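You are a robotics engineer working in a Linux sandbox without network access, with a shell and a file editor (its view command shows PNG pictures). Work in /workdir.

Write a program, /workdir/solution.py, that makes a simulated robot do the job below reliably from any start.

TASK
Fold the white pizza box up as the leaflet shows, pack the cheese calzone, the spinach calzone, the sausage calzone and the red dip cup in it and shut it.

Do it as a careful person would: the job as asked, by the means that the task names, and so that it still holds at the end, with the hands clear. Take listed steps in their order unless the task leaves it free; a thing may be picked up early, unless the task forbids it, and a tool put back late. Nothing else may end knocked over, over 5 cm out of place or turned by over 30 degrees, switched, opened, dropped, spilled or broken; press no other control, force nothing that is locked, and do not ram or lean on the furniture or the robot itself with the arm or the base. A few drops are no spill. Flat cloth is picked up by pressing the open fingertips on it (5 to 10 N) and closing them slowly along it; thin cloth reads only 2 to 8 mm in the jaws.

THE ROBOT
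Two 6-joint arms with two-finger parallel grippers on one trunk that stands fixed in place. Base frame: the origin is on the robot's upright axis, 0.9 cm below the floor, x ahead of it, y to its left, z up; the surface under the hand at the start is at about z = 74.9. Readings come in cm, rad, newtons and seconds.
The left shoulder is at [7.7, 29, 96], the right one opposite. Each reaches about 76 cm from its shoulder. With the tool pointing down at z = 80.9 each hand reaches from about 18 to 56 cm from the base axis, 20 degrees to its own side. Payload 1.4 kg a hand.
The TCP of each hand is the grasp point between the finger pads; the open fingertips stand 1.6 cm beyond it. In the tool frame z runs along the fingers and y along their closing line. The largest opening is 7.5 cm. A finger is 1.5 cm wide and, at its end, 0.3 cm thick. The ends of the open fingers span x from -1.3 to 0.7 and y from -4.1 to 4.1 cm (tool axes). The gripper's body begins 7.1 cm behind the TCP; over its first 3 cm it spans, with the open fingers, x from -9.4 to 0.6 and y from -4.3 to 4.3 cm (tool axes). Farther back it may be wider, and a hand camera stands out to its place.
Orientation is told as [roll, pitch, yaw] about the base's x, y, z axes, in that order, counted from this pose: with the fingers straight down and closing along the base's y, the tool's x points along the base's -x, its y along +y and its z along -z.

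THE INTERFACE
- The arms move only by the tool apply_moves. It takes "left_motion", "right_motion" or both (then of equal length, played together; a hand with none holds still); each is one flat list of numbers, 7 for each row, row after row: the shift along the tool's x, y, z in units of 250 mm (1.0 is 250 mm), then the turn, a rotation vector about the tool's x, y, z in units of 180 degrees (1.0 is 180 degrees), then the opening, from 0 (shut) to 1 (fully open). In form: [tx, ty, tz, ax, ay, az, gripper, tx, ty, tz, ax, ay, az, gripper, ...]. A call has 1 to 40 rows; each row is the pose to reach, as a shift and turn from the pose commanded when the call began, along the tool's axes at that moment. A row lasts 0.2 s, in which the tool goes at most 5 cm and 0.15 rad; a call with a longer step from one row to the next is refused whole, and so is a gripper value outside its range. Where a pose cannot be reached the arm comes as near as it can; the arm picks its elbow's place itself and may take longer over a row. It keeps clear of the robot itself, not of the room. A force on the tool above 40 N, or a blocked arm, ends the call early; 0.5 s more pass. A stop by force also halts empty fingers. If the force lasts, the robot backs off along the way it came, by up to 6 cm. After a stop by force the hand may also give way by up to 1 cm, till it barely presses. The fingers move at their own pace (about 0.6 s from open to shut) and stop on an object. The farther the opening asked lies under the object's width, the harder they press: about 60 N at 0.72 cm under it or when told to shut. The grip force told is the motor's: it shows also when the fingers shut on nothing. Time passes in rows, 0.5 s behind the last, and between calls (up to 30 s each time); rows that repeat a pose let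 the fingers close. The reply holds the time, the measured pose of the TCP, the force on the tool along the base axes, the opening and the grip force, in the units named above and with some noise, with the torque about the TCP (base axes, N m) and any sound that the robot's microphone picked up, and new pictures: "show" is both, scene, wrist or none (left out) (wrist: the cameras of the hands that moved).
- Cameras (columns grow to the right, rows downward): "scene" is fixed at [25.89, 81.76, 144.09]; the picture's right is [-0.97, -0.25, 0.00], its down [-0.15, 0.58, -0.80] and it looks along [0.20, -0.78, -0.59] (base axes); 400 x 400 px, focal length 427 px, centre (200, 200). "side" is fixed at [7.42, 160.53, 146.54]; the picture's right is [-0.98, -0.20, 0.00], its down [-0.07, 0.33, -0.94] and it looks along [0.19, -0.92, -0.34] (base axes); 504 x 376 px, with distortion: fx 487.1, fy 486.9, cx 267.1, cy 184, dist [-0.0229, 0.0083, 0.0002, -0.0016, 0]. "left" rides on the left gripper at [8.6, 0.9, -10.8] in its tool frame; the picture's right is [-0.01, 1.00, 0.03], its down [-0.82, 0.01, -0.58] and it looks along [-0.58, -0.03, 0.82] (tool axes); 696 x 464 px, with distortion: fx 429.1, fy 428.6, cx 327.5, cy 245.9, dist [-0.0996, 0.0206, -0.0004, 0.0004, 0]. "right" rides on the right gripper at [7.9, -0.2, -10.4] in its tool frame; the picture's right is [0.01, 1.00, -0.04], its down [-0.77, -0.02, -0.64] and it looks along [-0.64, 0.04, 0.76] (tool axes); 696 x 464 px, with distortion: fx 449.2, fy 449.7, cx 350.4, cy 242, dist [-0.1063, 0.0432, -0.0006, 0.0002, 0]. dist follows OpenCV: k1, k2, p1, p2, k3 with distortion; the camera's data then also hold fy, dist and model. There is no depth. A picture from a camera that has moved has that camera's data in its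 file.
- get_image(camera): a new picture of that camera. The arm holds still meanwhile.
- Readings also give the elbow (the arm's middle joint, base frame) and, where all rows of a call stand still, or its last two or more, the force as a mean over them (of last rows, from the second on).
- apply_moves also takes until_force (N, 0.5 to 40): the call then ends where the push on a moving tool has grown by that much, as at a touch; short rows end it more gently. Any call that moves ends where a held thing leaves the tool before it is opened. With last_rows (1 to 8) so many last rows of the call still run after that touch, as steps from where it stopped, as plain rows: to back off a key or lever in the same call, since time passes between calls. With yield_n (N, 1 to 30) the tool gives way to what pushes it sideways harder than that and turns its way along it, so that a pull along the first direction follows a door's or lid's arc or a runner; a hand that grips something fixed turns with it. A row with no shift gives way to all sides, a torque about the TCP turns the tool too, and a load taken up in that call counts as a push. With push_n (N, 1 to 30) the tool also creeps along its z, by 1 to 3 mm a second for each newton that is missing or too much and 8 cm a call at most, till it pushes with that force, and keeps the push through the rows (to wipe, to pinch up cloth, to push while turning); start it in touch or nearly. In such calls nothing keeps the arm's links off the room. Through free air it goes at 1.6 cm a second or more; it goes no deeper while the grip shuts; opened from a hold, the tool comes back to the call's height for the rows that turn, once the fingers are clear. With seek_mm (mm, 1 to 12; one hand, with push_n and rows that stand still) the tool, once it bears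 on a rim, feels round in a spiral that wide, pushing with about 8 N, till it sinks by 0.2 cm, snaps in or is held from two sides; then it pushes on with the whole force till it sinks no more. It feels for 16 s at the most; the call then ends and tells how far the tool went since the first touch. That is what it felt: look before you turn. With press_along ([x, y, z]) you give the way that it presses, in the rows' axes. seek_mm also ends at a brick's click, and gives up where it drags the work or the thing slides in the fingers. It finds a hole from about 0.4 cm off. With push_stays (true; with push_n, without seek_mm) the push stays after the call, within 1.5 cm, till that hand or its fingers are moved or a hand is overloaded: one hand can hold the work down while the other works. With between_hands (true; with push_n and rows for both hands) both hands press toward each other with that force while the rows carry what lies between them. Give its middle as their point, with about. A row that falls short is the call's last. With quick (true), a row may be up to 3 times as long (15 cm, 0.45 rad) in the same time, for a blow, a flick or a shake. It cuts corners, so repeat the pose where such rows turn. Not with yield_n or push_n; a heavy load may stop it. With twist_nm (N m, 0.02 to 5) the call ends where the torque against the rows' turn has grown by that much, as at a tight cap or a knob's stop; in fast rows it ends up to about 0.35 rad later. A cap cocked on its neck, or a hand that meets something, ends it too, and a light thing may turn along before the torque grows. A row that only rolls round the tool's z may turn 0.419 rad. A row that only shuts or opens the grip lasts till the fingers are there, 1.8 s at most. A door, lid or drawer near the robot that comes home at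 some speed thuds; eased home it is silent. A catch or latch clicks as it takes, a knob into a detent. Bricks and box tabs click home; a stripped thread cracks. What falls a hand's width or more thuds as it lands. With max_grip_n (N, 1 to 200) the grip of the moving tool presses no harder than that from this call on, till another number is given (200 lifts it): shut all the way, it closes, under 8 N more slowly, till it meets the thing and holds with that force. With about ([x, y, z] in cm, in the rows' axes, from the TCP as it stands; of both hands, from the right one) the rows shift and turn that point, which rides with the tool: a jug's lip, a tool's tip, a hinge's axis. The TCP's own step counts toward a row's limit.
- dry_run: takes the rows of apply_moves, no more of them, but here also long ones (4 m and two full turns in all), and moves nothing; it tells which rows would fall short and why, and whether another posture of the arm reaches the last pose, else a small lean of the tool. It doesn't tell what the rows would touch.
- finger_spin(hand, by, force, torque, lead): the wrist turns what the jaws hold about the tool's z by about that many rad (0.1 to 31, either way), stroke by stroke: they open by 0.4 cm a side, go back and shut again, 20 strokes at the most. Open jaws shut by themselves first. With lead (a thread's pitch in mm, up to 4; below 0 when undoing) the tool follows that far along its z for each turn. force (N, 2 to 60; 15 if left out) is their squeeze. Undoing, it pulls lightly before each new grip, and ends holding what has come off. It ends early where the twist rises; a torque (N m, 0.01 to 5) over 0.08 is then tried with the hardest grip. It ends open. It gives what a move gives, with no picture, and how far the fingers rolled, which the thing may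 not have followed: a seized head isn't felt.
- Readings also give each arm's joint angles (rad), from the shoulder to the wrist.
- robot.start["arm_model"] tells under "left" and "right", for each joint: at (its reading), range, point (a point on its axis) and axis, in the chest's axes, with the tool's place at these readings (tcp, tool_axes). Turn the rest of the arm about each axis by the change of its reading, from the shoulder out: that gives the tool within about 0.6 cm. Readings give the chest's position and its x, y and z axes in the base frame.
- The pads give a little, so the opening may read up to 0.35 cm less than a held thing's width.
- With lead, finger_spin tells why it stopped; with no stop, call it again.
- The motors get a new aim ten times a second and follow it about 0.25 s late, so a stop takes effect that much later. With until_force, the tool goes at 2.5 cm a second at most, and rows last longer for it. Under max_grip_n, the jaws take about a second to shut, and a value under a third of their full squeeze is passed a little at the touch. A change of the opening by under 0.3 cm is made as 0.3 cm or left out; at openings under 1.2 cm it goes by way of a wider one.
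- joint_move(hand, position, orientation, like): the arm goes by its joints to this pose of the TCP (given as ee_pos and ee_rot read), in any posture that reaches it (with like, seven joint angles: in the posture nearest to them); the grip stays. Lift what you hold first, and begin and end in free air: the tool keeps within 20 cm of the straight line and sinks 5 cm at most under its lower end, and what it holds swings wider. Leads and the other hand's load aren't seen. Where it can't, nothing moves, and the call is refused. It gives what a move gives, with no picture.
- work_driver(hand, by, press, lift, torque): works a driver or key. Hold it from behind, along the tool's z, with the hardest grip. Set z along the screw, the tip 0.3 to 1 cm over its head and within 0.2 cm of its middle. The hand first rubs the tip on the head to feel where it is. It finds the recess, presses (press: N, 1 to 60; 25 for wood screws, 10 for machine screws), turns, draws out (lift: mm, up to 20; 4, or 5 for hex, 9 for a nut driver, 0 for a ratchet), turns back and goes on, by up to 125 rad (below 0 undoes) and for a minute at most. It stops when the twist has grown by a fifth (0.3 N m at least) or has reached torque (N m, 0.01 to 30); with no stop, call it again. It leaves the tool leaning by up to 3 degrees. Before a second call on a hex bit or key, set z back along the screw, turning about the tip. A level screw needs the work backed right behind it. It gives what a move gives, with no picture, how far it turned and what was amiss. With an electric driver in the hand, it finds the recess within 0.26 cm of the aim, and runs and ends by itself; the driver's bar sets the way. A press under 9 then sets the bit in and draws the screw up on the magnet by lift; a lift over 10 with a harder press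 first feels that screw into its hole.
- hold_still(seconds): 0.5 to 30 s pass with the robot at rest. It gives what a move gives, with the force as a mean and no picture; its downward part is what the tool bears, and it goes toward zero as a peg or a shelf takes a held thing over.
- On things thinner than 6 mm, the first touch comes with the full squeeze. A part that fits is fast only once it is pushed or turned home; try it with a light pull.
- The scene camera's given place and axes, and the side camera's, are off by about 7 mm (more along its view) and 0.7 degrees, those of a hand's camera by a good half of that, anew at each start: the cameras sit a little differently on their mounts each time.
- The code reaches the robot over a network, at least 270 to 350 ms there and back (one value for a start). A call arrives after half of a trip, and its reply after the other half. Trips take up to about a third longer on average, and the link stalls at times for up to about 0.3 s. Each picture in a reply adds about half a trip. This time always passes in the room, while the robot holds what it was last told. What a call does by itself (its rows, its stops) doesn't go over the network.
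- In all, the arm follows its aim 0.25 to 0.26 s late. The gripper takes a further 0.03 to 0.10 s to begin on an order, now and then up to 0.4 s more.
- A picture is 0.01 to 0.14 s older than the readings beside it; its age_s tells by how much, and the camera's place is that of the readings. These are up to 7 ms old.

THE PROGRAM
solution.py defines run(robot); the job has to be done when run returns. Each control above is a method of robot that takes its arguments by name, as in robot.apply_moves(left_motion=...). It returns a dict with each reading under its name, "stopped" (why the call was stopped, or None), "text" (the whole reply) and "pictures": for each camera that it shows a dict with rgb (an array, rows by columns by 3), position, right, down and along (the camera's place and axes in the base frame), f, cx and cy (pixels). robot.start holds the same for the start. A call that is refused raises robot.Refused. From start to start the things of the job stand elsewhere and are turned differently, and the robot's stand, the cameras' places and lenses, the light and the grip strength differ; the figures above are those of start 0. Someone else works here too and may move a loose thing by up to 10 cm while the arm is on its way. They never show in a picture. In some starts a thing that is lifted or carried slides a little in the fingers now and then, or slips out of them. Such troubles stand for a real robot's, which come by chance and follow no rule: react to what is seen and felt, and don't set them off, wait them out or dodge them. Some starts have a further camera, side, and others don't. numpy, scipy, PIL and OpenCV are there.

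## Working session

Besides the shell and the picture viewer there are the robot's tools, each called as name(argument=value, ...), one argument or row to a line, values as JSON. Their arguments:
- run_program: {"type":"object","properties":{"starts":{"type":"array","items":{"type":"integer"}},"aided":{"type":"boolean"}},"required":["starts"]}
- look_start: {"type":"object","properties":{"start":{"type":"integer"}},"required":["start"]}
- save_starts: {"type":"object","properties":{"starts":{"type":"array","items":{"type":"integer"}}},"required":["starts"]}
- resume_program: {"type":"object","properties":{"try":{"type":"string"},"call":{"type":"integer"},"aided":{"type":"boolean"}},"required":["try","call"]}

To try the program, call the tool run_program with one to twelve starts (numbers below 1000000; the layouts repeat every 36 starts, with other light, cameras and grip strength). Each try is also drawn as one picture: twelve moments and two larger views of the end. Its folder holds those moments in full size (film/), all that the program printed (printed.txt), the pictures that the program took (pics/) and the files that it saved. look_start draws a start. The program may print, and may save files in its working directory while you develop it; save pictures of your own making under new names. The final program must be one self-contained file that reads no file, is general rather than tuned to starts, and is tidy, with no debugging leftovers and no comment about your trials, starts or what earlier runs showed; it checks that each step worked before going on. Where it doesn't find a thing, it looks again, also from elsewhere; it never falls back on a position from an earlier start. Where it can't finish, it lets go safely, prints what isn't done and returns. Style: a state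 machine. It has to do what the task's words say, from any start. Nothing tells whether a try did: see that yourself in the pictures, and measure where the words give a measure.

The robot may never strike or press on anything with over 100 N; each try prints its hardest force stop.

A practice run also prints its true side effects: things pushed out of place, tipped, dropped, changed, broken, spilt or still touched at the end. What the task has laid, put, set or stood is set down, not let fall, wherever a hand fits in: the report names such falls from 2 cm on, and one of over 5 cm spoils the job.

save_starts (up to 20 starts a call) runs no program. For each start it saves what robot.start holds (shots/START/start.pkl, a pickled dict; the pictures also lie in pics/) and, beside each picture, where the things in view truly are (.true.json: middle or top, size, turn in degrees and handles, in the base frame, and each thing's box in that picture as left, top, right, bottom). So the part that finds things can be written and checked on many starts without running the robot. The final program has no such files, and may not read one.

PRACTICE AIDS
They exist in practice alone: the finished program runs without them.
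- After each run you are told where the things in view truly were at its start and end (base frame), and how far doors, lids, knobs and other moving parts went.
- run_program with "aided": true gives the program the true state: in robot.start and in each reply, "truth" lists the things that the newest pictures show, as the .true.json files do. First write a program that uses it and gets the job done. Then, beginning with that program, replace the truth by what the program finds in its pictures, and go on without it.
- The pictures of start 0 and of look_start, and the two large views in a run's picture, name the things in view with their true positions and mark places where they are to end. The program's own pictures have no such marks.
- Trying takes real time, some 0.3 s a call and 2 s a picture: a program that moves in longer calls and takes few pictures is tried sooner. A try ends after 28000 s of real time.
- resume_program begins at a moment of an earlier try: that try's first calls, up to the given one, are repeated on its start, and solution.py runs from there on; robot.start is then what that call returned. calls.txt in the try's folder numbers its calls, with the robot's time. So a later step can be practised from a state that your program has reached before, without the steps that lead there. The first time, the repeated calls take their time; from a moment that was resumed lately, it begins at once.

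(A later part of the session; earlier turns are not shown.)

```bash
cd /workdir && cat dev/lid.py dev/box.py
```

```text
def lid_slope(cell):
    """The direction in which the lid's far edge lies from the back crease."""
    return cell.ang["back"] + 0.79 * cell.ang["lid"]


def lid_shut(cell):
    return cell.ang["back"] + cell.ang["lid"] > 178.5


class LidStep(Step):
    """Work on the lid, while the other hand holds the base down between the food."""

    STATION = (40, 7, 178)

    def __init__(self, cell):
        super().__init__(cell, "lid")
        self.C = crease("back")
        food = moved(inv(cell.B), np.vstack([f.spheres(cell.table) for f in cell.food]))
        spots = np.array([[(x, y, CARD / 2, 0)] for x in np.arange(-6, 6.1, 0.5) for y in np.arange(-3, 1.1, 0.5)])
        self.spot = apply(inv(crease("front")), spots[gap_between(spots, food).argmax(), 0, :3])
        self.helps = Ways(itertools.product(range(-30, 31, 10), (1, -1)), lambda fore, flip: 0.005 * abs(fore),
                          self.helping, 0, family("back"), 0.2)

    def helping(self, fore, flip):
        return [crease("front") @ leaning(fore, flip, -18, self.spot + z * Z)[0] for z in (0, 7)]

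    def hold(self, choice):
        self.approach(choice.arm, choice.poses[-1], 0)
        T = self.cell.B @ choice.poses[-2]
        choice.arm.line(above(T, 3.5))
        choice.arm.settle(0.3)
        press(choice.arm, T, 14)


class LiftLid(LidStep):
    """Lifts the lid and the back wall by a wing, so that they stay high enough for a finger to get under them."""

    def __init__(self, cell):
        super().__init__(cell)
        self.ways = Ways(itertools.product((1, -1), (29, 26), (1, -1), (-20, 0), (0, 10, 20, 35)),
                         lambda wing, y, flip, first, last: 0.02 * (29 - y) + 0.004 * (first + 20) + 0.01 * (35 - last),
                         lambda *key: [above(self.pose(key, 0), 5)] + [self.pose(key, t) for t in (0, 0.5, 1)], 3.5, PANELS)

    def pose(self, key, share):
        name = "wing+" if key[0] > 0 else "wing-"
        place = apply(unfold({"back": share * (50 + key[4] / 2), name: 92})[name], (12.1 * key[0], key[1], 0))
        lean = np.interp(share, (0, 1), key[3:])
        return aim(place, (0, np.tan(lean * DEG), -1), (0, key[2], 0), np.array([0, 0, 0.8]))

    def work(self, arm, key, plan):
        cell = self.cell
        self.approach(arm, plan.work.poses[0], 3.5)
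        arm.line(cell.B @ self.pose(key, 0), step=1)
        arm.settle(0.3)
        arm.jaws(0, 6, max_grip_n=8)
        if arm.width < 0.08:
            raise Fault("the wing is not between the fingers")
        for a, b in ((0, 1), (1, 0.5)):
            arm.line([cell.B @ self.pose(key, t) for t in np.linspace(a, b, 10)[1:]], step=2.5, loose=True)
        arm.jaws(3.5, max_grip_n=200)
        arm.rise(0, -6 * arm.pose()[:3, 2])
        cell.ang["back"] = 16


class ShutLid(LidStep):
    """Swings the lid over with shut fingers, tucks its flap in with the other hand and presses it home.

    The hand's path is told by the lid's slope, the sum of the two creases' angles.
    """

    def __init__(self, cell):
        slope = lid_slope(cell)
        self.start = start = min(slope / 0.93, 135) - 15 * (slope > 45)
        super().__init__(cell)

        def poses(*key):
            return ([above(self.pose(key, start, 3), z) for z in (7, 0)]
                    + [self.pose(key, a) for a in (60, 100, 140, 183) if a > start])

        self.ways = Ways(itertools.product(range(-30, 31, 10), (1, -1), (-4, 0, 4), (13, 11.5, 10)),
                         lambda fore, flip, u, reach: 0.004 * abs(fore) + 0.02 * abs(u) + 0.03 * (13 - reach),
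                         poses, 0, PANELS)

    def helping(self, fore, flip):
        return ([self.tucking((fore, flip), *place) for place in ((2, 6), (-4, 7.5), (-0.5, 4))]
                + super().helping(fore, flip) * int(self.start < 100))

    def tucking(self, key, depth, height):
        return crease("front") @ leaning(*key, -40, (-depth, 0, height))[0]

    def pose(self, key, angle, out=0.0):
        lean, back = np.interp(angle, (100, 180), (40, 15)), min(0.8 * angle, 90)
        # The fingers rub down the upright lid as they push it, which keeps the box from tipping.
        reach = np.interp(angle, (70, 100, 150), (15.8, key[3] + 3, key[3]))
        P = bent(back) @ shift(5.3, 0, 0) @ bent(angle - back)
        p = apply(P, (reach, 0, -0.3))
        if angle < 95 - lean:
            edge, along = apply(P, (20.3, 0, -0.3)), bent(95 - lean)[:3, 0]
            p = edge - along * min(20.3 - reach, edge[2] / along[2] - np.clip(edge[2] - 1.5, 0, 1))
        return self.C @ leaning(key[0], key[1], -lean, p + (out, key[2], 0))[0]

    def follow(self, arm, key, start, end, step=2.5, force=0.0):
        angles = np.linspace(start, end, int(abs(end - start) / 5) + 2)[1:]
        arm.accept()
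        arm.line([self.cell.B @ self.pose(key, a) for a in angles], step, push=-force * Z)

    def hold(self, choice):
        if self.start < 100:
            super().hold(choice)

    def work(self, arm, key, plan):
        cell, helper = self.cell, arm.other
        self.approach(arm, plan.work.poses[0], 0)
        self.get_under(arm, key)
        if self.start < 100:
            self.follow(arm, key, self.start, 105)
            helper.rise(0, -9 * helper.pose()[:3, 2])
            cell.ang.update(back=80, lid=25)
        helper.go(cell.B @ plan.help.poses[1], 0)
        helper.line([cell.B @ self.tucking(plan.help.key, depth, 4) for depth in (-2, -0.5)], step=1)
        self.follow(arm, key, max(self.start, 105), 150, 1.5)
        if arm.force @ (self.H @ bent(150))[:3, 2] < -8.5:
            return self.give_way(arm, key)
        helper.line([cell.B @ self.tucking(plan.help.key, *place) for place in ((-3, 4.5), (-4, 7.5))])
        helper.settle(0.3)
        self.follow(arm, key, 150, 163, 1.2)
        arm.settle(0.3, 2)
        cell.ang.update(back=90, lid=74)
        if not self.tuck(arm, key, plan.help.key):
            return self.give_way(arm, key)
        for angle in (177, 180, 183):
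            self.follow(arm, key, angle - 3, angle, 0.4, 4)
        # The creases set while the lid is held down.
        arm.bear(-15 * Z, rows=30)
        self.follow(arm, key, 180, 135)
        cell.box.loosen(1, 2)

    def give_way(self, arm, key):
        """Lets the lid spring open again, as a wing or the flap has landed on a wall."""
        self.follow(arm, key, 135, 50)
        arm.line([self.cell.B @ above(self.pose(key, 50, 3), z) for z in (0, 7)])
        self.cell.ang.update(back=38, lid=18)

    def get_under(self, arm, key):
        """Brings the fingertips under the lid's far edge, along the table if that is low."""
        cell, out = self.cell, self.H[:3, 0]
        T = cell.B @ self.pose(key, self.start, 3)
        tip = apply(T, corner(T[:3, :3]))
        on_table = tip[2] < cell.table + 0.6 and cell.inland(tip) > 1
        arm.line(above(T, 2 * on_table))
        arm.settle(0.3)
        if on_table:
            touch_down(arm, above(T, cell.table - tip[2]), TIP)
            arm.nudge(0.3 * Z)
        arm.line(shift(*-3 * out) @ arm.target(), 0.5)

    def felt_slope(self, arm):
        """The lid's slope as the fingers that rest on it tell it."""
        T = arm.pose()
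        _, y, z = apply(inv(self.cell.B) @ T, corner(T[:3, :3]))
        return 180 - np.arctan2(z - 5.6, 10.66 - y) / DEG

    def tuck(self, arm, key, grip):
        """The other hand pushes the flap in over the front wall and goes down with it; tells whether it went in."""
        helper, B, before, deeper = arm.other, self.cell.B, 0, 0
        for _ in range(8):
            slope = self.felt_slope(arm)
            if slope > 171.5:
                break
            deeper = min(deeper + 0.4, 1.2) * (slope < before + 1)
            depth, height = (np.interp(slope, (160, 170), ends) for ends in ((1.9, 1.1), (8.2, 5.8)))
            helper.line(B @ self.tucking(grip, depth + deeper, height), step=0.5, push=4 * B[:3, 1])
            self.follow(arm, key, slope, slope + 3, 0.4, 3)
            before = slope
        tucked = self.felt_slope(arm) > 170
        if not tucked:
            self.follow(arm, key, 163, 152, 1)
        helper.line([B @ self.tucking(grip, depth, 6.6) for depth in (0, -4)])
        return tucked
CARD = 0.28


def both(half):
    """An outline that is symmetric in x, from its half at x > 0 (listed by rising y)."""
    return half + [(-x, y) for x, y in half[::-1]]


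def _panels():
    """name: (parent, point on the crease, crease axis, outline), all on the flat blank."""
    P = {
        "base": (None, (0, 0), (1, 0), both([(10.16, -10.66), (10.16, 10.66)])),
        "front": ("base", (0, -10.66), (-1, 0), both([(10.3, -15.97), (10.3, -10.66)])),
        "rim": ("front", (0, -15.97), (-1, 0), both([(10.0, -16.65), (10.0, -15.97)])),
        "inner": ("rim", (0, -16.65), (-1, 0), both([(4.0, -21.92), (4.15, -22.2), (7.25, -22.2),
                                                     (7.4, -21.92), (9.7, -21.92), (9.95, -16.65)])),
        "back": ("base", (0, 10.66), (1, 0), both([(10.16, 10.66), (10.16, 15.96)])),
        "lid": ("back", (0, 15.96), (1, 0), both([(9.7, 15.96), (9.7, 36.26)])),
        "flap": ("lid", (0, 36.26), (1, 0), both([(9.15, 36.26), (7.95, 40.72)])),
    }
    side = [(10.16, -10.32), (15.48, -10.32), (15.48, 10.32), (10.16, 10.32)]
    ear = [(10.45, 10.32), (15.28, 10.32), (15.28, 14.35), (14.25, 16.3), (10.45, 16.3)]
    wing = [(9.7, 16.7), (10.6, 16.85), (11.5, 17.35), (12.4, 18.3), (13.25, 19.6), (14.12, 21.45),
            (14.12, 33.9), (9.7, 35.45)]
    for s, tag in ((1, "+"), (-1, "-")):
        P["side" + tag] = ("base", (10.16 * s, 0), (0, -s), [(x * s, y) for x, y in side][::s])
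        P["wing" + tag] = ("lid", (9.7 * s, 0), (0, -s), [(x * s, y) for x, y in wing][::s])
        for e, end in ((1, "back ear"), (-1, "front ear")):
            P[end + tag] = ("side" + tag, (0, 10.32 * e), (e, 0), [(x * s, y * e) for x, y in ear][::s * e])
    return {n: (a, np.r_[p, 0.0], np.r_[d, 0.0], np.array(o)) for n, (a, p, d, o) in P.items()}


PANELS = _panels()
SLOTS = [np.array([(3.8, -10.25), (7.4, -10.25), (7.4, -9.8), (3.8, -9.8)]) - (dx, 0) for dx in (0, 11.2)]


LATCHED = {"front": 89.5, "rim": 86, "inner": 94, "side+": 89, "side-": 89, "front ear+": 90, "front ear-": 90}
SHUT = {"back": 87, "lid": 91}


def unfold(angles):
    """Pose of each panel (flat blank -> box frame) for these crease angles, in degrees."""
    T = {}
    for name, (parent, point, axis, _) in PANELS.items():
        T[name] = T[parent] @ hinge(point, axis, np.radians(angles.get(name, 0.0))) if parent else np.eye(4)
    return T


def within(outline, P):
    """Which of the points P (.., 2) lie inside the outline."""
    x, y = P[..., 0], P[..., 1]
    hit = np.zeros(x.shape, bool)
    for (ax, ay), (bx, by) in zip(outline, np.roll(outline, -1, 0)):
        if ay != by:
            hit ^= ((ay > y) != (by > y)) & (x < ax + (y - ay) * (bx - ax) / (by - ay))
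    return hit


def rim_points(outline, step, inset=0.35):
    """Points along an anticlockwise outline, with their outward normals."""
    P, N = [], []
    for a, b in zip(outline, np.roll(outline, -1, 0)):
        length = np.linalg.norm(b - a)
        if length > 2 * inset:
            t = (b - a) / length
            for s in np.linspace(inset, length - inset, max(1, int(length / step))):
                P.append(a + t * s)
                N.append((t[1], -t[0]))
    return np.array(P), np.array(N)


def crease(name, angles={}):
    """Frame on a panel's crease, in the box frame: x runs on from the parent panel, y along the crease."""
    parent, point, axis, _ = PANELS[name]
    return unfold(angles)[parent] @ frame(np.array([cross(Z, axis), -axis, Z]).T, point)


def family(name):
    """The panel and all that hang on it."""
    out = [name]
    for n, (parent, *_) in PANELS.items():
        if parent in out:
            out.append(n)
    return out


def guesses(name):
    """The angles at which a crease may be found, with those of the creases that move along with it."""
    if name in family("front"):
        return [LATCHED] + [{"front": front, "rim": 0.25 * bend, "inner": 0.75 * bend}
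                            for front in range(0, 60, 14) for bend in (0, 12, 30, 50, 70, 90, 110)]
    if name in SHUT:
        return [SHUT] + [{"back": back, "lid": lid} for back in (0, 6, *range(16, 90, 12))
                         for lid in range(0, back + 1, 11)]
    return [{name: angle} for angle in range(-63 * ("ear" in name), 116, 7)]


def bent(degrees):
    """The turn of a panel about its crease, in the crease's frame."""
    return frame(rot((0, -degrees * DEG, 0)))


def depth_of(name):
    """How far a panel reaches from its crease."""
    _, point, axis, outline = PANELS[name]
    return ((outline - point[:2]) @ cross(Z, axis)[:2]).max()


def box_blocks(B, angles):
    return {n: (B @ T, np.r_[PANELS[n][3].min(0), -CARD / 2], np.r_[PANELS[n][3].max(0), CARD / 2])
            for n, T in unfold(angles).items()}
```

```bash
cd /workdir && cat dev/plan.py; cat ln; cat dev/x8.py
```

```text
Choice = collections.namedtuple("Choice", "score arm key poses spheres blockers")
Plan = collections.namedtuple("Plan", "score work help")
NO_PLAN = Plan(-9.0, None, None)
# Where the weight of the blank acts, in the box frame.
WEIGHT = np.array([0.0, 8.5, 0.0])


def stances(tilts, step):
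    """Orientations of the hand, by (tilt, direction of the tilt, turn about the fingers)."""
    return {(t, a, s): rot(rz(a * DEG) @ Y * t * DEG) @ rz(s * DEG) @ DOWN
            for t in tilts for a in range(0, 360, step if t else 360) for s in range(0, 360, step)}


STANCES = stances((0, 15, 30, 42), 45)


def middle(name):
    """Where the middle of a panel's free edge lies along its crease."""
    outline = PANELS[name][3]
    y = apply(inv(crease(name)), np.c_[outline, np.zeros(len(outline))])[:, 1]
    return (y.min() + y.max()) / 2 + (1.5 * np.sign(y.sum()) if "wing" in name else 0)


def upright(fore, flip):
    """Tool orientation in a crease's frame: closing across the crease, leaning along it."""
    return aim((0, 0, 0), (0, np.tan(fore * DEG), -1), (0, flip, 0))[:3, :3]


def corner(R, y=0.0):
    """The lower corner of a fingertip, in the tool frame."""
    return np.array([0.6 if R[2, 0] < 0 else -0.6, y, 1.55])


def placed(R, place, y=0.0):
    return frame(R, place - R @ corner(R, y))


def leaning(fore, flip, roll, place, finger=0.0):
    """Pose, in a crease's frame, with the fingertip that stands so far outward at a place; and that fingertip."""
    U = upright(fore, flip)
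    R, y = bent(roll)[:3, :3] @ U, np.sign(U[0, 1]) * finger
    return placed(R, np.asarray(place, float), y), corner(R, y)


class Ways:
    """The ways in which a hand can do something: for each key a cost and the poses passed, at these openings."""

    def __init__(self, keys, cost, poses, widths, touching=(), margin=1.0):
        self.keys = list(keys)
        self.cost = np.array([cost(*key) for key in self.keys], float)
        self.poses = np.array([poses(*key) for key in self.keys])
        self.widths, self.touching, self.margin = np.array(widths, float), touching, margin
        self.marks = []

    def resting(self, point, cost):
        """Adds a cost that depends on how far inside the table's edges a point of each way lies."""
        self.marks.append((np.array([point(*key) for key in self.keys]), cost))
        return self

    def rank(self, cell, arm, B, tried=()):
        """The choices that this arm has with the box at B, the best first. What was tried before counts less."""
        cost = self.cost + sum(more(cell.inland(apply(B, points))) for points, more in self.marks)
        for name, key in tried:
            cost = cost + 0.25 * (name == arm.name) * np.mean(np.array(self.keys) == np.array(key), 1) ** 2
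        P = B @ self.poses
        Q = arm.chain.ik(P)[0]
        room = arm.chain.ik(arm.err.roughly_read(P, Q))[1].min(1)
        smooth = np.abs(np.diff(Q, axis=1)).max((1, 2), initial=0) < 2
        ease = np.minimum(room / 0.35, 1)
        fit = np.nonzero(smooth & (room > 0.06) & (ease - cost > -0.4))[0]
        if not len(fit):
            return []
        S = arm_spheres(arm.chain, Q[fit], self.widths)
        own, bulk, sparse, S = own_gap(arm.chain, S), S[:, :, BULK], S[:, :, SPARSE], S.reshape(len(fit), -1, 4)
        blocks = Blocks(cell.fixed() + [b for n, b in box_blocks(B, cell.ang).items()
                                        if n not in self.touching and b[0][2, 2] < 0.999])
        free = np.min([own, (blocks.gap(bulk) - self.margin) / 2, (lowest(bulk) - cell.table - 0.6) / 1.2], (0, 2))
        low = S[..., 2] - S[..., 3] < cell.table + 4
        hit = np.zeros((len(fit), len(cell.food)), bool)
        for k, food in enumerate(cell.food):
            hit[np.nonzero(low)[0][gap_between(S[low][:, None], food.spheres(cell.table)) < self.margin], k] = True
        score = np.minimum(ease[fit], free) - cost[fit] - 2 * hit @ [food.toll for food in cell.food]
        return [Choice(score[k], arm, self.keys[fit[k]], self.poses[fit[k]], sparse[k],
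                       list(itertools.compress(cell.food, hit[k]))) for k in np.argsort(-score) if free[k] > 0]

    def best(self, cell, *arms):
        choices = [choice for arm in arms for choice in self.rank(cell, arm, cell.B)[:1]]
        return max(choices, key=lambda choice: choice.score, default=None)


@functools.cache
def holds(*ys):
    """The ways to hold the blank down with shut fingers."""
    return Ways([(x, y, *stance) for x in (-6, 0, 6) for y in ys for stance in STANCES],
                lambda x, y, tilt, *_: 0.004 * tilt,
                lambda x, y, *stance: [placed(STANCES[stance], np.array([x, y, z])) for z in (CARD / 2, 6)],
                0).resting(lambda x, y, *_: (x, y, 0), lambda inland: 9 * (inland < 2))


def view(cell, arm, point, distance, width=0.0, slant=np.zeros(3)):
    """A picture of a point from about this far above, slanting either way along a direction as far as the arm can."""
    mount = cell.mounts[arm.name]
    sight = unit(mount[:3, :3] @ (0, -0.22 if width else -0.28, 1))

    def cost(*stance):
        return 0.6 * min(np.linalg.norm(STANCES[stance] @ sight + unit(Z + s * slant)) for s in (1, -1))

    def poses(*stance):
        R = STANCES[stance]
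        return [inv(cell.B) @ frame(R, point - R @ (mount[:3, 3] + distance * sight))]

    choice = Ways(STANCES, cost, poses, width, margin=2).best(cell, arm)
    if not choice:
        return []
    cell.park(arm.other)
    arm.go(cell.B @ choice.poses[0], width, show="wrist")
    return cell.fresh


def press(arm, T, force):
    """Lowers the fingertips to the pose T and presses them down."""
    arm.line([above(T, 1), T, above(T, -0.4)], step=1.2)
    arm.bear(-force * Z)


class Step:
    """A piece of work on the box, by one hand (ways) and perhaps with the help of the other (helps)."""

    ways = helps = swept = None
    STATION = (40.5, 15, 177)

    def __init__(self, cell, name):
        self.cell, self.name, self.C, self.changes = cell, name, crease(name, cell.ang), [name]
        self.tried = cell.tried[type(self).__name__, name]

    @property
    def H(self):
        """The frame of the crease, in the base frame."""
        return self.cell.B @ self.C

    def mismatch(self, key, places):
        """The cost of the helping hand being at these places while the other works in this way."""
        return 0.0

    def plan(self, B, least=-1.0):
        """The best plan with the box at B, if its score is over the least."""
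        best = NO_PLAN
        for arm in self.cell.arms.values():
            works = [w for w in self.ways.rank(self.cell, arm, B, self.tried)[:60] if w.score > max(least, best.score)]
            if works and not self.helps:
                best = Plan(works[0].score, works[0], None)
            helps = [h for h in self.helps.rank(self.cell, arm.other, B) if not h.blockers] if works and self.helps else []
            if not helps:
                continue
            scores = np.array([h.score for h in helps])
            places, spheres = np.array([h.poses[0, :3, 3] for h in helps]), np.array([h.spheres[0] for h in helps])
            if self.swept:
                scores -= 9 * (self.swept.gap(moved(inv(B), spheres)) < 1.5)
            for work in works:
                both = np.minimum(scores, work.score) - self.mismatch(work.key, places)
                fit = np.nonzero(both > max(least, best.score + 0.02))[0]
                if len(fit):
                    gap = gap_between(spheres[fit], work.spheres.reshape(-1, 4))
                    both = np.where(gap > 4, np.minimum(both[fit], (gap - 4) / 4), -9)
                    k = (both + 0.001 * np.minimum(gap, 20)).argmax()
                    best = max(best, Plan(both[k], work, helps[fit[k]]), key=lambda plan: plan.score)
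        return best

    def perform(self, plan):
        cell, arm = self.cell, plan.work.arm
        self.tried.append((arm.name, plan.work.key))
        cell.park(arm if plan.help else arm.other)
        if plan.help:
            self.hold(plan.help)
        self.work(arm, plan.work.key, plan)
        if plan.help:
            arm.other.rise(7)
        cell.box.loosen(0.6, 1.5)
        self.review(arm)

    def review(self, arm):
        """Finds out from two pictures how far the work has got."""
        cell = self.cell
        T, low, high = box_blocks(cell.B, cell.ang)[self.name]
        point = apply(T, (low + high) / 2)
        point += 3 * unit(cell.B[:3, 3] - point)
        shots = [shot for slant in (0, 1) for shot in view(cell, arm, point, 36, slant=slant * self.H[:3, 0])
                 or view(cell, arm.other, point, 36, slant=slant * self.H[:3, 0])]
        cell.inspect(shots, self.changes)
        cell.watch(shots)

    def hold(self, choice):
        """The helping hand presses the blank down."""
        self.approach(choice.arm, choice.poses[1], 0)
        press(choice.arm, self.cell.B @ choice.poses[0], 20)
        self.cell.box.loosen(0.3, 0.5)

    def approach(self, arm, pose, width):
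        """Goes to a pose over the box and checks there that it has not moved."""
        arm.go(self.cell.B @ pose, width, show="wrist")
        self.cell.confirm_box()


def handles(cell):
    return [n for n in ("side+", "side-") if cell.ang[n] > 55]


class Move(Step):
    """Grips a raised panel and slides the box by it toward a place. A panel that is bent too far is set back by that."""

    # The angle at which each panel is gripped, and the largest at which it may stay.
    ANGLES = {"side": (87, 91.5), "wing": (93, 101), "flap": (72, 77)}

    def __init__(self, cell, name, target):
        super().__init__(cell, name)
        self.way = way = inv(cell.B) @ target
        C = self.C @ bent(self.ANGLES[name.rstrip("+-")][0] - 90) @ shift(0, middle(name), 0)

        def poses(tilt, flip, u, share):
            grip = C @ leaning(tilt * flip, flip, 0, (0, u, 2.5))[0]
            return [above(between(np.eye(4), way, t * share), z) @ grip for t, z in ((0, 6), (0, 0), (0.5, 0), (1, 0), (1, 6))]

        self.ways = Ways(itertools.product(range(-40, 21, 10), (1, -1), (0, -3, 3), (1, 0.5)),
                         lambda tilt, flip, u, share: 0.005 * abs(tilt) + 0.02 * abs(u) + 1.2 * (1 - share),
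                         poses, 4.5, PANELS)

    def work(self, arm, key, plan):
        cell, (hover, grip) = self.cell, plan.work.poses[:2]
        self.approach(arm, hover, 5)
        arm.line(cell.B @ grip, step=1)
        arm.settle(0.4)
        arm.jaws(0, 6, max_grip_n=35)
        if arm.width < 0.08:
            raise Fault(f"the {self.name} is not between the fingers")
        start, end = cell.B, between(cell.B, cell.B @ self.way, key[3])
        if apart(start, end)[0] > 0.1 or apart(start, end)[1] > 0.01:
            arm.line([above(between(start, end, t), 0.7) @ grip for t in np.linspace(0, 1, 6)] + [end @ grip], 1, 0.04)
        cell.shift_box(end)
        arm.jaws(4, max_grip_n=200)
        arm.rise(7)
        self.tried.clear()


class Drag(Step):
    """Slides the blank toward a place, without turning it, by the fingertips pressed on it."""

    def __init__(self, cell, target):
        super().__init__(cell, "back")
        self.changes = []
        way = apply(inv(cell.B) @ target, WEIGHT) - WEIGHT
        self.along = unit(way + 1e-6)
        self.way = way + 0.8 * self.along

        def cost(x, y, tilt, turn):
            arm = (x, y, 0) - WEIGHT
            return 0.06 * abs(cross(arm, self.along)[2]) - 0.01 * min(arm @ self.along, 0) + 0.004 * abs(tilt)

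        def poses(x, y, tilt, turn):
            return [placed(rz(turn * DEG) @ rot(Y * tilt * DEG) @ DOWN, (x, y, z) + t * self.way)
                    for t, z in ((0, 6), (0, CARD / 2), (1, CARD / 2), (1, 6))]

        self.ways = Ways(itertools.product((0, -5, 5), (-2, 3, 8, 13, 19), range(-30, 31, 15), range(0, 360, 45)),
                         cost, poses, 7.5)
        for t in (0, 1):
            self.ways.resting(lambda x, y, *_: (x, y, 0) + t * self.way, lambda inland: 9 * (inland < 5))

    def work(self, arm, key, plan):
        cell = self.cell
        self.approach(arm, plan.work.poses[0], 7.5)
        press(arm, cell.B @ plan.work.poses[1], 14)
        start, R = arm.pose(), cell.B[:3, :3]
        arm.nudge(R @ self.way, 0.8, push=R @ self.along * 6 - 14 * Z, loose=True)
        cell.shift_box(shift(*(arm.pose() - start)[:3, 3] * (1, 1, 0) - R @ self.along * 0.8) @ cell.B)
        arm.rise(8)


def outline_spheres(angles):
    """Small spheres along the edges of all panels, in the box frame."""
    rims = {n: np.r_[rim_points(PANELS[n][3], 2.5)[0], PANELS[n][3]] for n in PANELS}
    P = np.vstack([apply(T, np.c_[rims[n], np.zeros(len(rims[n]))]) for n, T in unfold(angles).items()])
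    return np.c_[P, np.full(len(P), 0.1)]


def stations(cell, ideal, effort):
    """Poses at which the box could be worked on, as (cost, pose, food in the way), the cheapest first."""
    s = -np.sign(cell.B[0, 0])
    x, y, yaw = ideal[0], s * ideal[1], 90 + s * (ideal[2] - 90)

    def price(B):
        return 0.012 * np.hypot(B[0, 3] - x, B[1, 3] - y) + 0.006 * abs(wrap(yaw_of(B) - yaw * DEG)) / DEG

    yield price(cell.B), cell.B, []
    outline = outline_spheres(cell.ang)
    fixed, loose = Blocks(cell.fixed()), [f for f in cell.food if not cell.in_box(f)]
    turns = {k: yaw + 8 * k for k in range(-5, 6)} if handles(cell) else {0: yaw_of(cell.B) / DEG}
    grid = [level(x + 2.5 * i, y + 3 * j, turns[k], cell.B[2, 3])
            for i, j, k in itertools.product(range(-4, 7), range(-5, 6), turns)
            if max(abs(i), abs(j), abs(k)) < 2 or (i + j + k) % 2 == 0]
    for B in sorted(grid, key=price):
        if cell.inland(apply(B, [WEIGHT, (0, 0, 0)])).min() < 6:
            continue
        swept = moved(np.array([between(cell.B, B, t) for t in np.linspace(0, 1, 9)]), outline)
        gaps = [fixed.gap(swept) - 1] + [gap_between(swept, f.spheres(cell.table)) for f in loose]
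        close = [(gap[1:] < min(1.5, gap[0] - 0.2)).any() for gap in gaps]
        if not close[0]:
            yield price(B) + effort, B, list(itertools.compress(loose, close[1:]))


def best_station(cell, step, plan, effort):
    """Where to do a step that has this plan where the box is, if moving costs that effort; and what food is in the way."""
    best, budget = (-np.inf, None, None), 60
    for cost, B, blockers in stations(cell, step.STATION, effort):
        if 0.6 - cost < best[0] or budget == 0:
            break
        cost += sum(food.toll for food in blockers)
        if 0.6 - cost > best[0]:
            there = plan if B is cell.B else step.plan(B, max(best[0] + cost, -1))
            budget -= best[0] > -np.inf
            if there.work and min(there.score, 0.6) - cost > best[0]:
                best = (min(there.score, 0.6) - cost, B, blockers + there.work.blockers)
    if best[1] is None:
        raise Fault(f"the {step.name} is out of reach")
    return best[1:]
#!/bin/bash
# ./ln RUN [grep] : notes
for d in /workdir/runs/$1*; do echo "== ${d##*/}"; grep -E "${2:-.}" $d/notes.txt | cut -c1-${3:-190}; done
MAXFAULT = 9
Job.VISITS.update({State.SHUT: 8, State.PACK: 20, State.FIND_FOOD: 7})
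```

```bash
cd /workdir && ./ln 090_start375 'FAULT|MISREAD|Roll|Latch|Shut|Lift|CHECK' 230
```

```text
== 090_start375
[319] 257 Roll front l(0,1,5) r(6,4,30,90,270) v0.53 sw169/7 sw262/13 ^94 front=54(56) rim=38(28) inner=70(81) s+=84(83) s-=80(81) fe+=83(81) fe-=83(80) | 38.2 15.4 177 e-0.7,-0.0,0
[348] 319 Roll front l(10,1,5) r(0,4,30,90,270) v0.48 sw201/2 sw200/9 ^86 front=54(57) rim=35(29) inner=70(75) s+=84(83) s-=77(78) fe+=83(81) fe-=82(80) | 38.5 15.8 177 e-0.8,-0.1,0
[375] 348 Roll front l(-10,1,3.5) r(0,4,30,90,270) v0.37 sw195/2 sw199/10 ^87 front=54(56) rim=36(26) inner=70(80) s+=83(84) s-=77(78) fe+=82(81) fe-=82(80) | 38.7 15.9 177 e-0.8,-0.0,0
[411] 383 Roll front l(10,1,3.5) r(0,4,30,90,270) v0.50 sw194/2 sw195/10 ^87 front=54(54) rim=36(27) inner=69(78) s+=84(84) s-=77(78) fe+=83(81) fe-=82(80) | 35.6 16.1 177 e-0.8,-0.1,0
[439] 411 Roll front l(10,1,5) r(0,4,30,90,270) v0.35 sw197/2 sw197/9 ^89 front=54(54) rim=35(27) inner=70(78) s+=83(84) s-=77(78) fe+=83(81) fe-=82(80) | 35.8 16.5 177 e-0.8,-0.1,0
[477] 447 Roll front l(0,1,3.5) r(0,1,42,90,270) v0.32 sw195/2 sw205/12 ^88 front=54(56) rim=32(27) inner=71(77) s+=84(83) s-=77(78) fe+=83(85) fe-=82(79) | 38.3 12.8 185 e-0.8,-0.0,0
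[504] 477 Roll front l(0,1,3.5) r(0,4,42,90,270) v0.05 sw195/2 sw203/10 ^88 front=54(56) rim=31(28) inner=71(75) s+=83(84) s-=77(78) fe+=83(85) fe-=82(78) | 38.5 13.4 185 e-0.7,-0.1,-0
[547] 504 Roll front l(10,1,5) r(0,4,30,45,180) v-0.06 sw194/2 sw257/15 ^91 front=90(90) rim=82(86) inner=97(94) s+=89(89) s-=89(89) fe+=90(90) fe-=90(90) | 39.1 14.4 185 e-0.7,0.0,0
```

```bash
cd /workdir && tail -14 runs/090_start375/notes.txt | cut -c1-220; cat runs/090_start375/printed.txt | tail -3; python3 tools/lg.py 090_start375 270 320 front rim inner side+ side- 'front ear+' 'front ear-' | cut -c1-220
```

```text
[238] 229 Move s+ l(0,-1,-3,1)  v0.93 ^86 s+=84(85) be+=86(86) | 37.8 15.1 177 e-0.5,-0.0,-0
[257] 238 Ear be- r(42,90,270) l(0,-8,15,270,270) v0.74 sw172/7 ^172 be-=91(91) s-=71(70) | 38.1 15.2 177 e-0.8,-0.1,-0
[319] 257 Roll front l(0,1,5) r(6,4,30,90,270) v0.53 sw169/7 sw262/13 ^94 front=54(56) rim=38(28) inner=70(81) s+=84(83) s-=80(81) fe+=83(81) fe-=83(80) | 38.2 15.4 177 e-0.7,-0.0,0
[348] 319 Roll front l(10,1,5) r(0,4,30,90,270) v0.48 sw201/2 sw200/9 ^86 front=54(57) rim=35(29) inner=70(75) s+=84(83) s-=77(78) fe+=83(81) fe-=82(80) | 38.5 15.8 177 e-0.8,-0.1,0
[375] 348 Roll front l(-10,1,3.5) r(0,4,30,90,270) v0.37 sw195/2 sw199/10 ^87 front=54(56) rim=36(26) inner=70(80) s+=83(84) s-=77(78) fe+=82(81) fe-=82(80) | 38.7 15.9 177 e-0.8,-0.0,0
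[383] 375 Move s- l(-10,1,0,1)  v0.95 ^87 s-=77(77) be-=90(88) | 35.5 15.9 177 e-0.9,-0.3,0
[411] 383 Roll front l(10,1,3.5) r(0,4,30,90,270) v0.50 sw194/2 sw195/10 ^87 front=54(54) rim=36(27) inner=69(78) s+=84(84) s-=77(78) fe+=83(81) fe-=82(80) | 35.6 16.1 177 e-0.8,-0.1,0
[439] 411 Roll front l(10,1,5) r(0,4,30,90,270) v0.35 sw197/2 sw197/9 ^89 front=54(54) rim=35(27) inner=70(78) s+=83(84) s-=77(78) fe+=83(81) fe-=82(80) | 35.8 16.5 177 e-0.8,-0.1,0
[447] 439 Move s- l(-10,1,0,1)  v0.95 ^86 s-=77(78) be-=90(90) | 38.0 12.2 185 e-0.7,-0.1,0
[477] 447 Roll front l(0,1,3.5) r(0,1,42,90,270) v0.32 sw195/2 sw205/12 ^88 front=54(56) rim=32(27) inner=71(77) s+=84(83) s-=77(78) fe+=83(85) fe-=82(79) | 38.3 12.8 185 e-0.8,-0.0,0
[504] 477 Roll front l(0,1,3.5) r(0,4,42,90,270) v0.05 sw195/2 sw203/10 ^88 front=54(56) rim=31(28) inner=71(75) s+=83(84) s-=77(78) fe+=83(85) fe-=82(78) | 38.5 13.4 185 e-0.7,-0.1,-0
[539]   heard click, click
[547] 504 Roll front l(10,1,5) r(0,4,30,45,180) v-0.06 sw194/2 sw257/15 ^91 front=90(90) rim=82(86) inner=97(94) s+=89(89) s-=89(89) fe+=90(90) fe-=90(90) | 39.1 14.4 185 e-0.7,0.0,0
[554] END FRONT faults 0 cpu 149
Not done: roll the front wall over the ears, fold the lid's wings and flap, pack the food, shut the lid, check the shut box. Last trouble: it did not work in several tries.
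[554] END FRONT faults 0 cpu 149
270 l through<swing 5.4,-10.2,8.1 F -3,-3,3 w3.88 g0 box -0.1,-0.1 -0  82 10 44 81 71 88 87 
271 l through<swing 5.6,-10.3,6.6 F 0,-2,8 w5.14 g2 box -0.1,-0.1 -0  90 11 48 81 71 91 97 
272 l through<swing 5.6,-10.2,6.0 F -1,-0,10 w5.49 g3 box -0.1,-0.1 -0  91 12 56 81 72 92 100 
273 l through<roll_over 5.5,-9.8,6.0 F 1,2,8 w4.23 g2 box -0.1,-0.1 -0  91 12 61 81 73 92 101 
274 l through<swing 5.6,-9.3,5.9 F -3,-0,10 w4.03 g3 box -0.1,-0.2 -0  94 12 65 81 75 114 106 
275 l through<swing 5.5,-9.2,5.7 F -4,-0,12 w4.03 g4 box -0.1,-0.2 -0  94 12 69 80 76 120 108 
276 l through<swing 5.6,-9.2,5.5 F -3,-0,15 w3.81 g4 box -0.1,-0.2 -0  94 12 75 80 78 118 109 
277 l through<swing 5.6,-9.2,5.4 F -3,-0,17 w3.81 g3 box -0.1,-0.2 -0  94 12 79 80 79 114 109 
278 l through<swing 5.6,-9.3,5.2 F -3,0,19 w3.81 g3 box -0.1,-0.2 -0  93 12 81 80 80 111 109 
279 l through<swing 5.6,-9.3,5.1 F -3,0,22 w3.57 g4 box -0.1,-0.2 -0  93 12 84 82 81 110 109 
280 l through<swing 5.6,-9.4,5.0 F -1,-1,21 w3.71 g4 box -0.1,-0.2 -0  92 12 86 83 82 110 108 
281 l through<swing 5.6,-9.5,4.9 F -2,-1,23 w3.71 g3 box -0.1,-0.2 -0  92 12 89 84 83 109 107 
282 l through<swing 5.6,-9.5,4.8 F -3,-0,23 w3.71 g4 box -0.1,-0.2 -0  92 12 92 85 84 108 106 
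283 l through<swing 5.6,-9.6,4.7 F 0,-3,26 w3.67 g4 box -0.1,-0.2 -0  91 12 96 86 85 106 104 
284 l through<swing 5.7,-10.0,3.0 F -0,1,11 w3.46 g2 box -0.1,-0.2 -0  90 16 124 86 85 90 90 
285 l through<swing 5.8,-10.1,1.6 F -1,0,3 w1.93 g4 box -0.1,-0.2 -0  90 42 123 87 87 90 90 stopped in row 7 (left hand): the held thing left the tool; the comman
286 l through<swing 5.8,-10.3,1.2 F 1,2,6 w1.93 g2 box -0.1,-0.2 -0  90 44 123 87 87 90 90 
286 r through<swing 6.5,3.9,0.1 F 2,3,26 w0.0 g45 box -0.1,-0.2 -0  90 44 123 87 87 90 90 
287 l line<roll_over 5.9,-10.3,2.0 F 1,0,-8 w1.29 g4 box -0.1,-0.2 -0  90 52 121 88 88 90 90 
288 l line<roll_over 5.8,-10.4,4.1 F 8,-1,4 w1.29 g4 box -0.2,-0.2 -0  90 48 120 88 88 90 90 
289 l jaws<press_home 5.8,-10.6,4.0 F 8,-1,4 w0.8 g48 box -0.2,-0.2 -0  91 56 123 88 88 90 90 
290 l bear<press_home 5.9,-10.6,4.0 F 3,-0,22 w0.8 g47 box -0.2,-0.2 -0  91 57 122 88 88 90 90 
291 l jaws<press_home 5.9,-10.5,3.9 F -0,1,20 w1.26 g1 box -0.2,-0.2 -0  90 68 103 88 88 91 91 
292 l bear<press_home 5.9,-10.5,3.9 F 2,-0,22 w1.29 g1 box -0.2,-0.2 -0  90 72 100 88 88 91 91 
293 l jaws<press_home 5.8,-10.6,4.0 F 4,1,23 w0.94 g34 box -0.2,-0.2 -0  90 70 108 88 88 90 90 
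294 l bear<press_home 5.9,-10.7,3.9 F 8,1,26 w0.94 g34 box -0.2,-0.3 -0  90 70 109 88 88 90 90 
295 l jaws<press_home 6.1,-10.8,4.1 F 0,1,24 w1.33 g1 box -0.2,-0.3 -0  90 70 109 88 88 90 90 
296 l bear<press_home 5.9,-10.8,4.2 F 2,-1,25 w1.33 g0 box -0.2,-0.3 -0  90 70 109 88 88 90 90 
297 l jaws<press_home 6.0,-10.7,4.2 F 3,2,25 w0.94 g39 box -0.2,-0.3 -0  90 70 109 88 88 90 90 
298 l bear<press_home 6.0,-10.7,4.0 F 5,2,26 w0.94 g38 box -0.2,-0.3 -0  90 70 109 88 88 90 90 
299 l jaws<press_home 6.1,-10.8,4.2 F 0,-1,26 w1.36 g0 box -0.2,-0.3 -0  90 70 109 88 88 90 90 
300 l bear<press_home 6.1,-10.8,4.3 F 1,0,26 w1.36 g0 box -0.2,-0.3 -0  90 70 109 88 88 90 90 
301 l jaws<press_home 6.1,-10.7,4.2 F 2,2,26 w0.98 g40 box -0.2,-0.3 -0  90 70 108 88 88 90 90 
302 l bear<press_home 6.2,-10.7,4.0 F 2,2,29 w0.98 g39 box -0.2,-0.3 -0  90 70 108 88 88 90 90 
303 l jaws<press_home 6.2,-10.8,4.1 F 1,-1,27 w1.29 g0 box -0.2,-0.3 -0  90 70 108 88 88 90 90 
304 l bear<press_home 6.2,-10.8,4.2 F 1,-1,28 w1.33 g1 box -0.2,-0.3 -0  90 70 108 88 88 90 90 
305 l jaws<press_home 6.2,-10.8,4.1 F 0,2,31 w1.01 g46 box -0.2,-0.3 -0  90 70 108 88 88 90 90 
306 l bear<press_home 6.2,-10.8,4.1 F 4,1,31 w1.01 g46 box -0.2,-0.3 -0  90 70 108 88 88 90 90 
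307 l jaws<press_home 6.2,-10.7,4.2 F 2,-0,30 w1.36 g1 box -0.2,-0.3 -0  90 70 108 88 88 90 90 
308 l bear<press_home 6.2,-10.8,4.2 F 1,-0,30 w1.36 g2 box -0.2,-0.3 -0  90 70 108 88 88 90 90 
309 l jaws<press_home 6.2,-10.8,4.3 F 4,1,31 w1.08 g44 box -0.2,-0.3 -0  90 70 108 88 88 90 90 
310 l bear<press_home 6.2,-10.8,4.3 F 8,2,30 w1.08 g43 box -0.2,-0.3 -0  90 70 108 88 88 90 90 
311 l jaws<press_home 6.2,-10.6,4.3 F 1,-1,30 w1.33 g2 box -0.2,-0.3 -0  90 70 108 88 88 90 90 
312 l bear<press_home 6.2,-10.8,4.4 F 2,-0,30 w1.33 g2 box -0.2,-0.3 -0  90 70 108 88 88 90 90 
313 l bear<let_go 5.8,-10.6,5.1 F -1,1,6 w1.33 g1 box -0.2,-0.3 -0  90 64 99 88 88 90 90 
314 l jaws<let_go 5.9,-11.0,5.1 F 1,-1,3 w5.0 g0 box -0.2,-0.3 -0  90 48 76 87 87 90 91 
315 l line<rise 9.7,-11.3,12.9 F -4,0,-2 w5.0 g0 box -0.2,-0.3 -0  54 38 70 84 80 83 83 
316 r line<rise 6.7,3.9,6.8 F -1,0,-2 w0.0 g44 box -0.2,-0.3 -0  54 38 70 84 80 83 83 
317 r go<park 8.1,59.9,22.0 F -3,2,2 w7.49 g0 box -0.2,-0.3 -0  54 38 70 84 80 83 83 
318 l go<view 3.6,-7.8,23.7 F -3,1,2 w0.0 g45 box -0.2,-0.3 -0  54 38 70 84 80 83 83 
319 l go<view 4.9,-20.5,20.7 F -2,1,0 w0.0 g44 box -0.2,-0.3 -0  54 38 70 84 80 83 83 
320 l go<park 12.7,-28.0,21.6 F 3,3,-3 w7.49 g0 box 0.0,0.0 -0  54 38 70 84 80 83 83 
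```

```bash
cd /workdir && ls runs | sed 's/_start.*//' | uniq -c | tail -12; ./ln '0[89][0-9]_' 'Roll|click' 150 | awk '/^==/{printf "\n%s ",$2; next} /click/{printf "C%s ",$1; next} {printf "{%s %s ",$2,$1; for(i=5;i<=NF;i++) if($i ~ /^(sw|s\+=|s-=|[lr]\(-?[0-9]+,-?1,)/) printf "%s ",$i; printf "} "}' | tail -52 | cut -c1-330
```

```text
      5 079
      4 080
      8 081
      6 082
      6 083
      1 084
     12 085
      1 086
      1 087
     12 088
     12 089
     12 090
083_start8 
084_start15 
085_start0 C[329] {300 [338] l(0,1,5) sw180/8 sw253/5 s+=89(89) s-=89(89) } 
085_start1 C[272] {245 [281] l(0,1,5) sw172/7 sw253/4 s+=90(89) s-=89(89) } 
085_start13 C[298] {270 [307] l(10,1,5) sw168/7 sw255/5 s+=89(89) s-=89(89) } 
085_start19 {358 [421] l(0,1,5) sw176/8 sw259/6 s+=88(88) s-=88(89) } C[464] {430 [472] l(10,1,3.5) sw204/2 sw265/7 s+=91(89) s-=91(89) } 
085_start3 C[328] {300 [337] l(0,1,5) sw172/7 sw255/5 s+=89(89) s-=89(89) } 
085_start31 {310 [335] l(10,1,5) sw170/7 s+=88(88) s-=88(86) } {349 [362] l(0,1,5) r(0,1,42,90,270) sw189/2 s+=92(89) s-=91(86) } C[414] {376 [423] l(-10,1,3.5) r(0,1,42,90,270) sw190/2 sw256/7 s+=91(89) s-=89(89) } 
085_start32 {365 [396] l(10,1,5) sw176/7 sw257/6 s+=88(84) s-=88(89) } {410 [465] l(10,1,3.5) sw200/2 sw263/8 s+=92(92) s-=92(94) } {465 [525] l(10,1,5) sw211/3 sw263/11 s+=91(92) s-=92(93) } {525 [591] l(0,1,3.5) sw209/2 sw266/18 s+=92(92) s-=92(93) } 
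085_start35 {289 [346] l(-20,1,5) sw179/7 sw254/5 s+=92(93) s-=90(91) } C[422] {381 [435] l(10,1,3.5) sw205/2 sw266/8 s+=91(89) s-=90(89) } 
085_start5 {372 [394] l(0,1,5) sw167/7 s+=87(87) s-=87(86) } {416 [467] l(-10,1,5) sw180/2 sw255/8 s+=91(93) s-=88(89) } 
085_start6 C[365] {337 [374] l(0,1,5) r(0,1,42,90,270) sw177/7 sw254/4 s+=89(89) s-=89(89) } 
085_start8 C[324] {294 [333] l(0,1,5) sw176/8 sw256/6 s+=89(89) s-=89(89) } 
085_start9 C[398] {361 [407] l(0,1,5) sw168/7 sw255/4 s+=89(89) s-=89(89) } 
086_start32 C[379] 
087_start32 C[372] 
088_start1 C[287] {254 [295] l(0,1,5) sw174/7 sw253/6 s+=89(89) s-=89(89) } 
088_start10 C[399] {363 [407] l(0,1,3.5) sw172/8 sw263/8 s+=89(89) s-=89(89) } 
088_start13 C[356] {325 [364] l(0,1,5) sw174/7 sw254/5 s+=89(89) s-=89(89) } 
088_start16 {265 [325] l(10,1,3.5) sw169/8 sw253/9 s+=88(88) s-=81(82) } C[363] {332 [371] l(10,1,5) sw198/2 sw254/11 s+=89(89) s-=89(89) } 
088_start2 C[324] {289 [332] l(0,1,3.5) sw173/7 sw260/9 s+=89(89) s-=89(89) } 
088_start21 C[340] {303 [348] l(0,1,5) r(0,1,42,90,270) sw174/7 sw259/9 s+=89(89) s-=89(89) } 
088_start27 C[312] {277 [320] r(0,-1,-5) l(0,1,42,90,270) sw173/8 sw254/8 s+=89(89) s-=89(89) } 
088_start31 C[352] {313 [360] l(0,1,5) sw175/8 sw260/8 s+=89(89) s-=89(89) } 
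088_start5 C[371] {338 [379] l(0,1,5) sw174/8 sw255/5 s+=89(89) s-=89(89) } 
088_start6 C[438] {408 [445] l(0,1,5) r(0,1,42,90,270) sw175/7 sw253/7 s+=89(89) s-=89(89) } 
088_start8 C[408] {370 [416] l(0,1,5) sw174/8 sw256/8 s+=89(89) s-=89(89) } 
088_start9 C[391] {359 [399] l(0,1,5) sw180/7 sw254/6 s+=91(89) s-=89(89) } 
089_start362 {285 [319] l(0,1,5) sw168/7 sw193/10 s+=86(87) s-=83(83) } C[353] {327 [361] l(10,1,3.5) sw179/3 sw256/4 s+=90(89) s-=89(89) } 
089_start364 C[285] {244 [293] l(10,1,5) sw170/8 sw265/13 s+=89(89) s-=89(89) } 
089_start365 C[290] {257 [298] l(0,1,5) sw168/7 sw262/8 s+=89(89) s-=89(89) } 
089_start367 {266 [300] l(10,1,3.5) sw168/7 sw192/10 s+=87(88) s-=82(81) } C[327] {300 [335] l(10,1,5) sw173/3 sw254/6 s+=89(89) s-=89(89) } 
089_start369 C[311] {272 [319] l(10,1,5) sw170/8 sw257/11 s+=89(89) s-=89(89) } 
089_start370 C[279] {241 [287] l(0,1,5) sw171/7 sw263/11 s+=89(89) s-=89(89) } 
089_start371 
089_start372 C[276] {236 [284] l(0,1,5) r(0,1,42,90,270) sw168/7 sw265/14 s+=89(89) s-=89(89) } 
089_start374 C[364] {328 [372] l(10,1,5) sw171/8 sw265/9 s+=89(89) s-=89(89) } 
089_start379 {258 [292] l(0,1,5) sw167/7 sw186/10 s+=80(81) s-=79(79) } C[323] {292 [331] l(-10,1,5) sw174/3 sw265/9 s+=89(89) s-=89(89) } 
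089_start388 {266 [300] l(10,1,5) sw168/7 sw191/10 s+=82(83) s-=80(81) } C[331] {300 [339] l(0,1,5) r(0,1,42,90,270) sw176/3 sw262/9 s+=89(89) s-=89(89) } 
089_start393 {277 [314] l(10,1,5) sw168/9 sw182/13 s+=81(81) s-=80(80) } C[344] {314 [352] l(10,1,3.5) sw168/3 sw261/8 s+=89(89) s-=89(89) } 
090_start360 C[328] {291 [336] l(10,1,5) sw170/8 sw262/8 s+=89(89) s-=89(89) } 
090_start363 {253 [288] l(0,1,5) r(0,1,42,90,270) sw171/8 sw186/10 s+=66(68) s-=70(69) } {288 [317] l(-10,1,5) sw172/4 sw186/10 s+=66(68) s-=74(73) } {325 [355] l(10,1,3.5) sw169/4 sw187/10 s+=66(67) s-=75(76) } {355 [385] l(10,1,3.5) sw168/4 sw187/10 s+=66(68) s-=80(78) } {385 [415] l(10,1,3.5) sw169/4 sw189/10 s+=66(67) s-=76(
090_start373 C[330] {293 [338] l(0,1,5) sw168/8 sw264/9 s+=89(89) s-=89(89) } 
090_start375 {257 [319] l(0,1,5) sw169/7 sw262/13 s+=84(83) s-=80(81) } {319 [348] l(10,1,5) sw201/2 sw200/9 s+=84(83) s-=77(78) } {348 [375] l(-10,1,3.5) sw195/2 sw199/10 s+=83(84) s-=77(78) } {383 [411] l(10,1,3.5) sw194/2 sw195/10 s+=84(84) s-=77(78) } {411 [439] l(10,1,5) sw197/2 sw197/9 s+=83(84) s-=77(78) } {447 [477] l(0,
090_start377 C[395] {358 [403] l(0,1,5) sw174/7 sw262/11 s+=89(89) s-=89(89) } 
090_start378 {225 [260] l(10,1,5) sw169/8 sw193/10 s+=80(82) s-=80(79) } C[286] {260 [294] l(0,1,3.5) sw180/4 sw256/5 s+=89(89) s-=89(89) } 
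090_start380 {285 [320] l(0,1,5) sw170/8 sw188/10 s+=80(82) s-=80(81) } C[360] {328 [368] l(10,1,5) sw172/3 sw257/10 s+=89(89) s-=89(89) } 
090_start382 {310 [368] l(0,1,5) sw170/7 sw255/8 s+=84(85) s-=83(83) } C[399] {368 [407] l(10,1,5) sw202/2 sw262/11 s+=89(89) s-=89(89) } 
090_start383 {266 [304] l(10,1,5) sw169/8 sw189/13 s+=80(82) s-=80(80) } C[334] {304 [342] l(0,1,5) sw173/3 sw257/8 s+=89(89) s-=89(89) } 
090_start384 C[286] {251 [294] l(0,1,5) r(0,1,42,90,270) sw171/8 sw256/8 s+=89(89) s-=89(89) } 
090_start385 C[276] {240 [284] l(10,1,5) sw169/7 sw253/11 s+=89(89) s-=89(89) } 
090_start386 {205 [239] l(10,1,5) sw169/7 sw190/10 s+=82(83) s-=82(82) } C[267] {239 [275] l(0,1,5) r(0,1,42,90,270) sw176/3 sw255/7 s+=89(89) s-=89(89) } 
```

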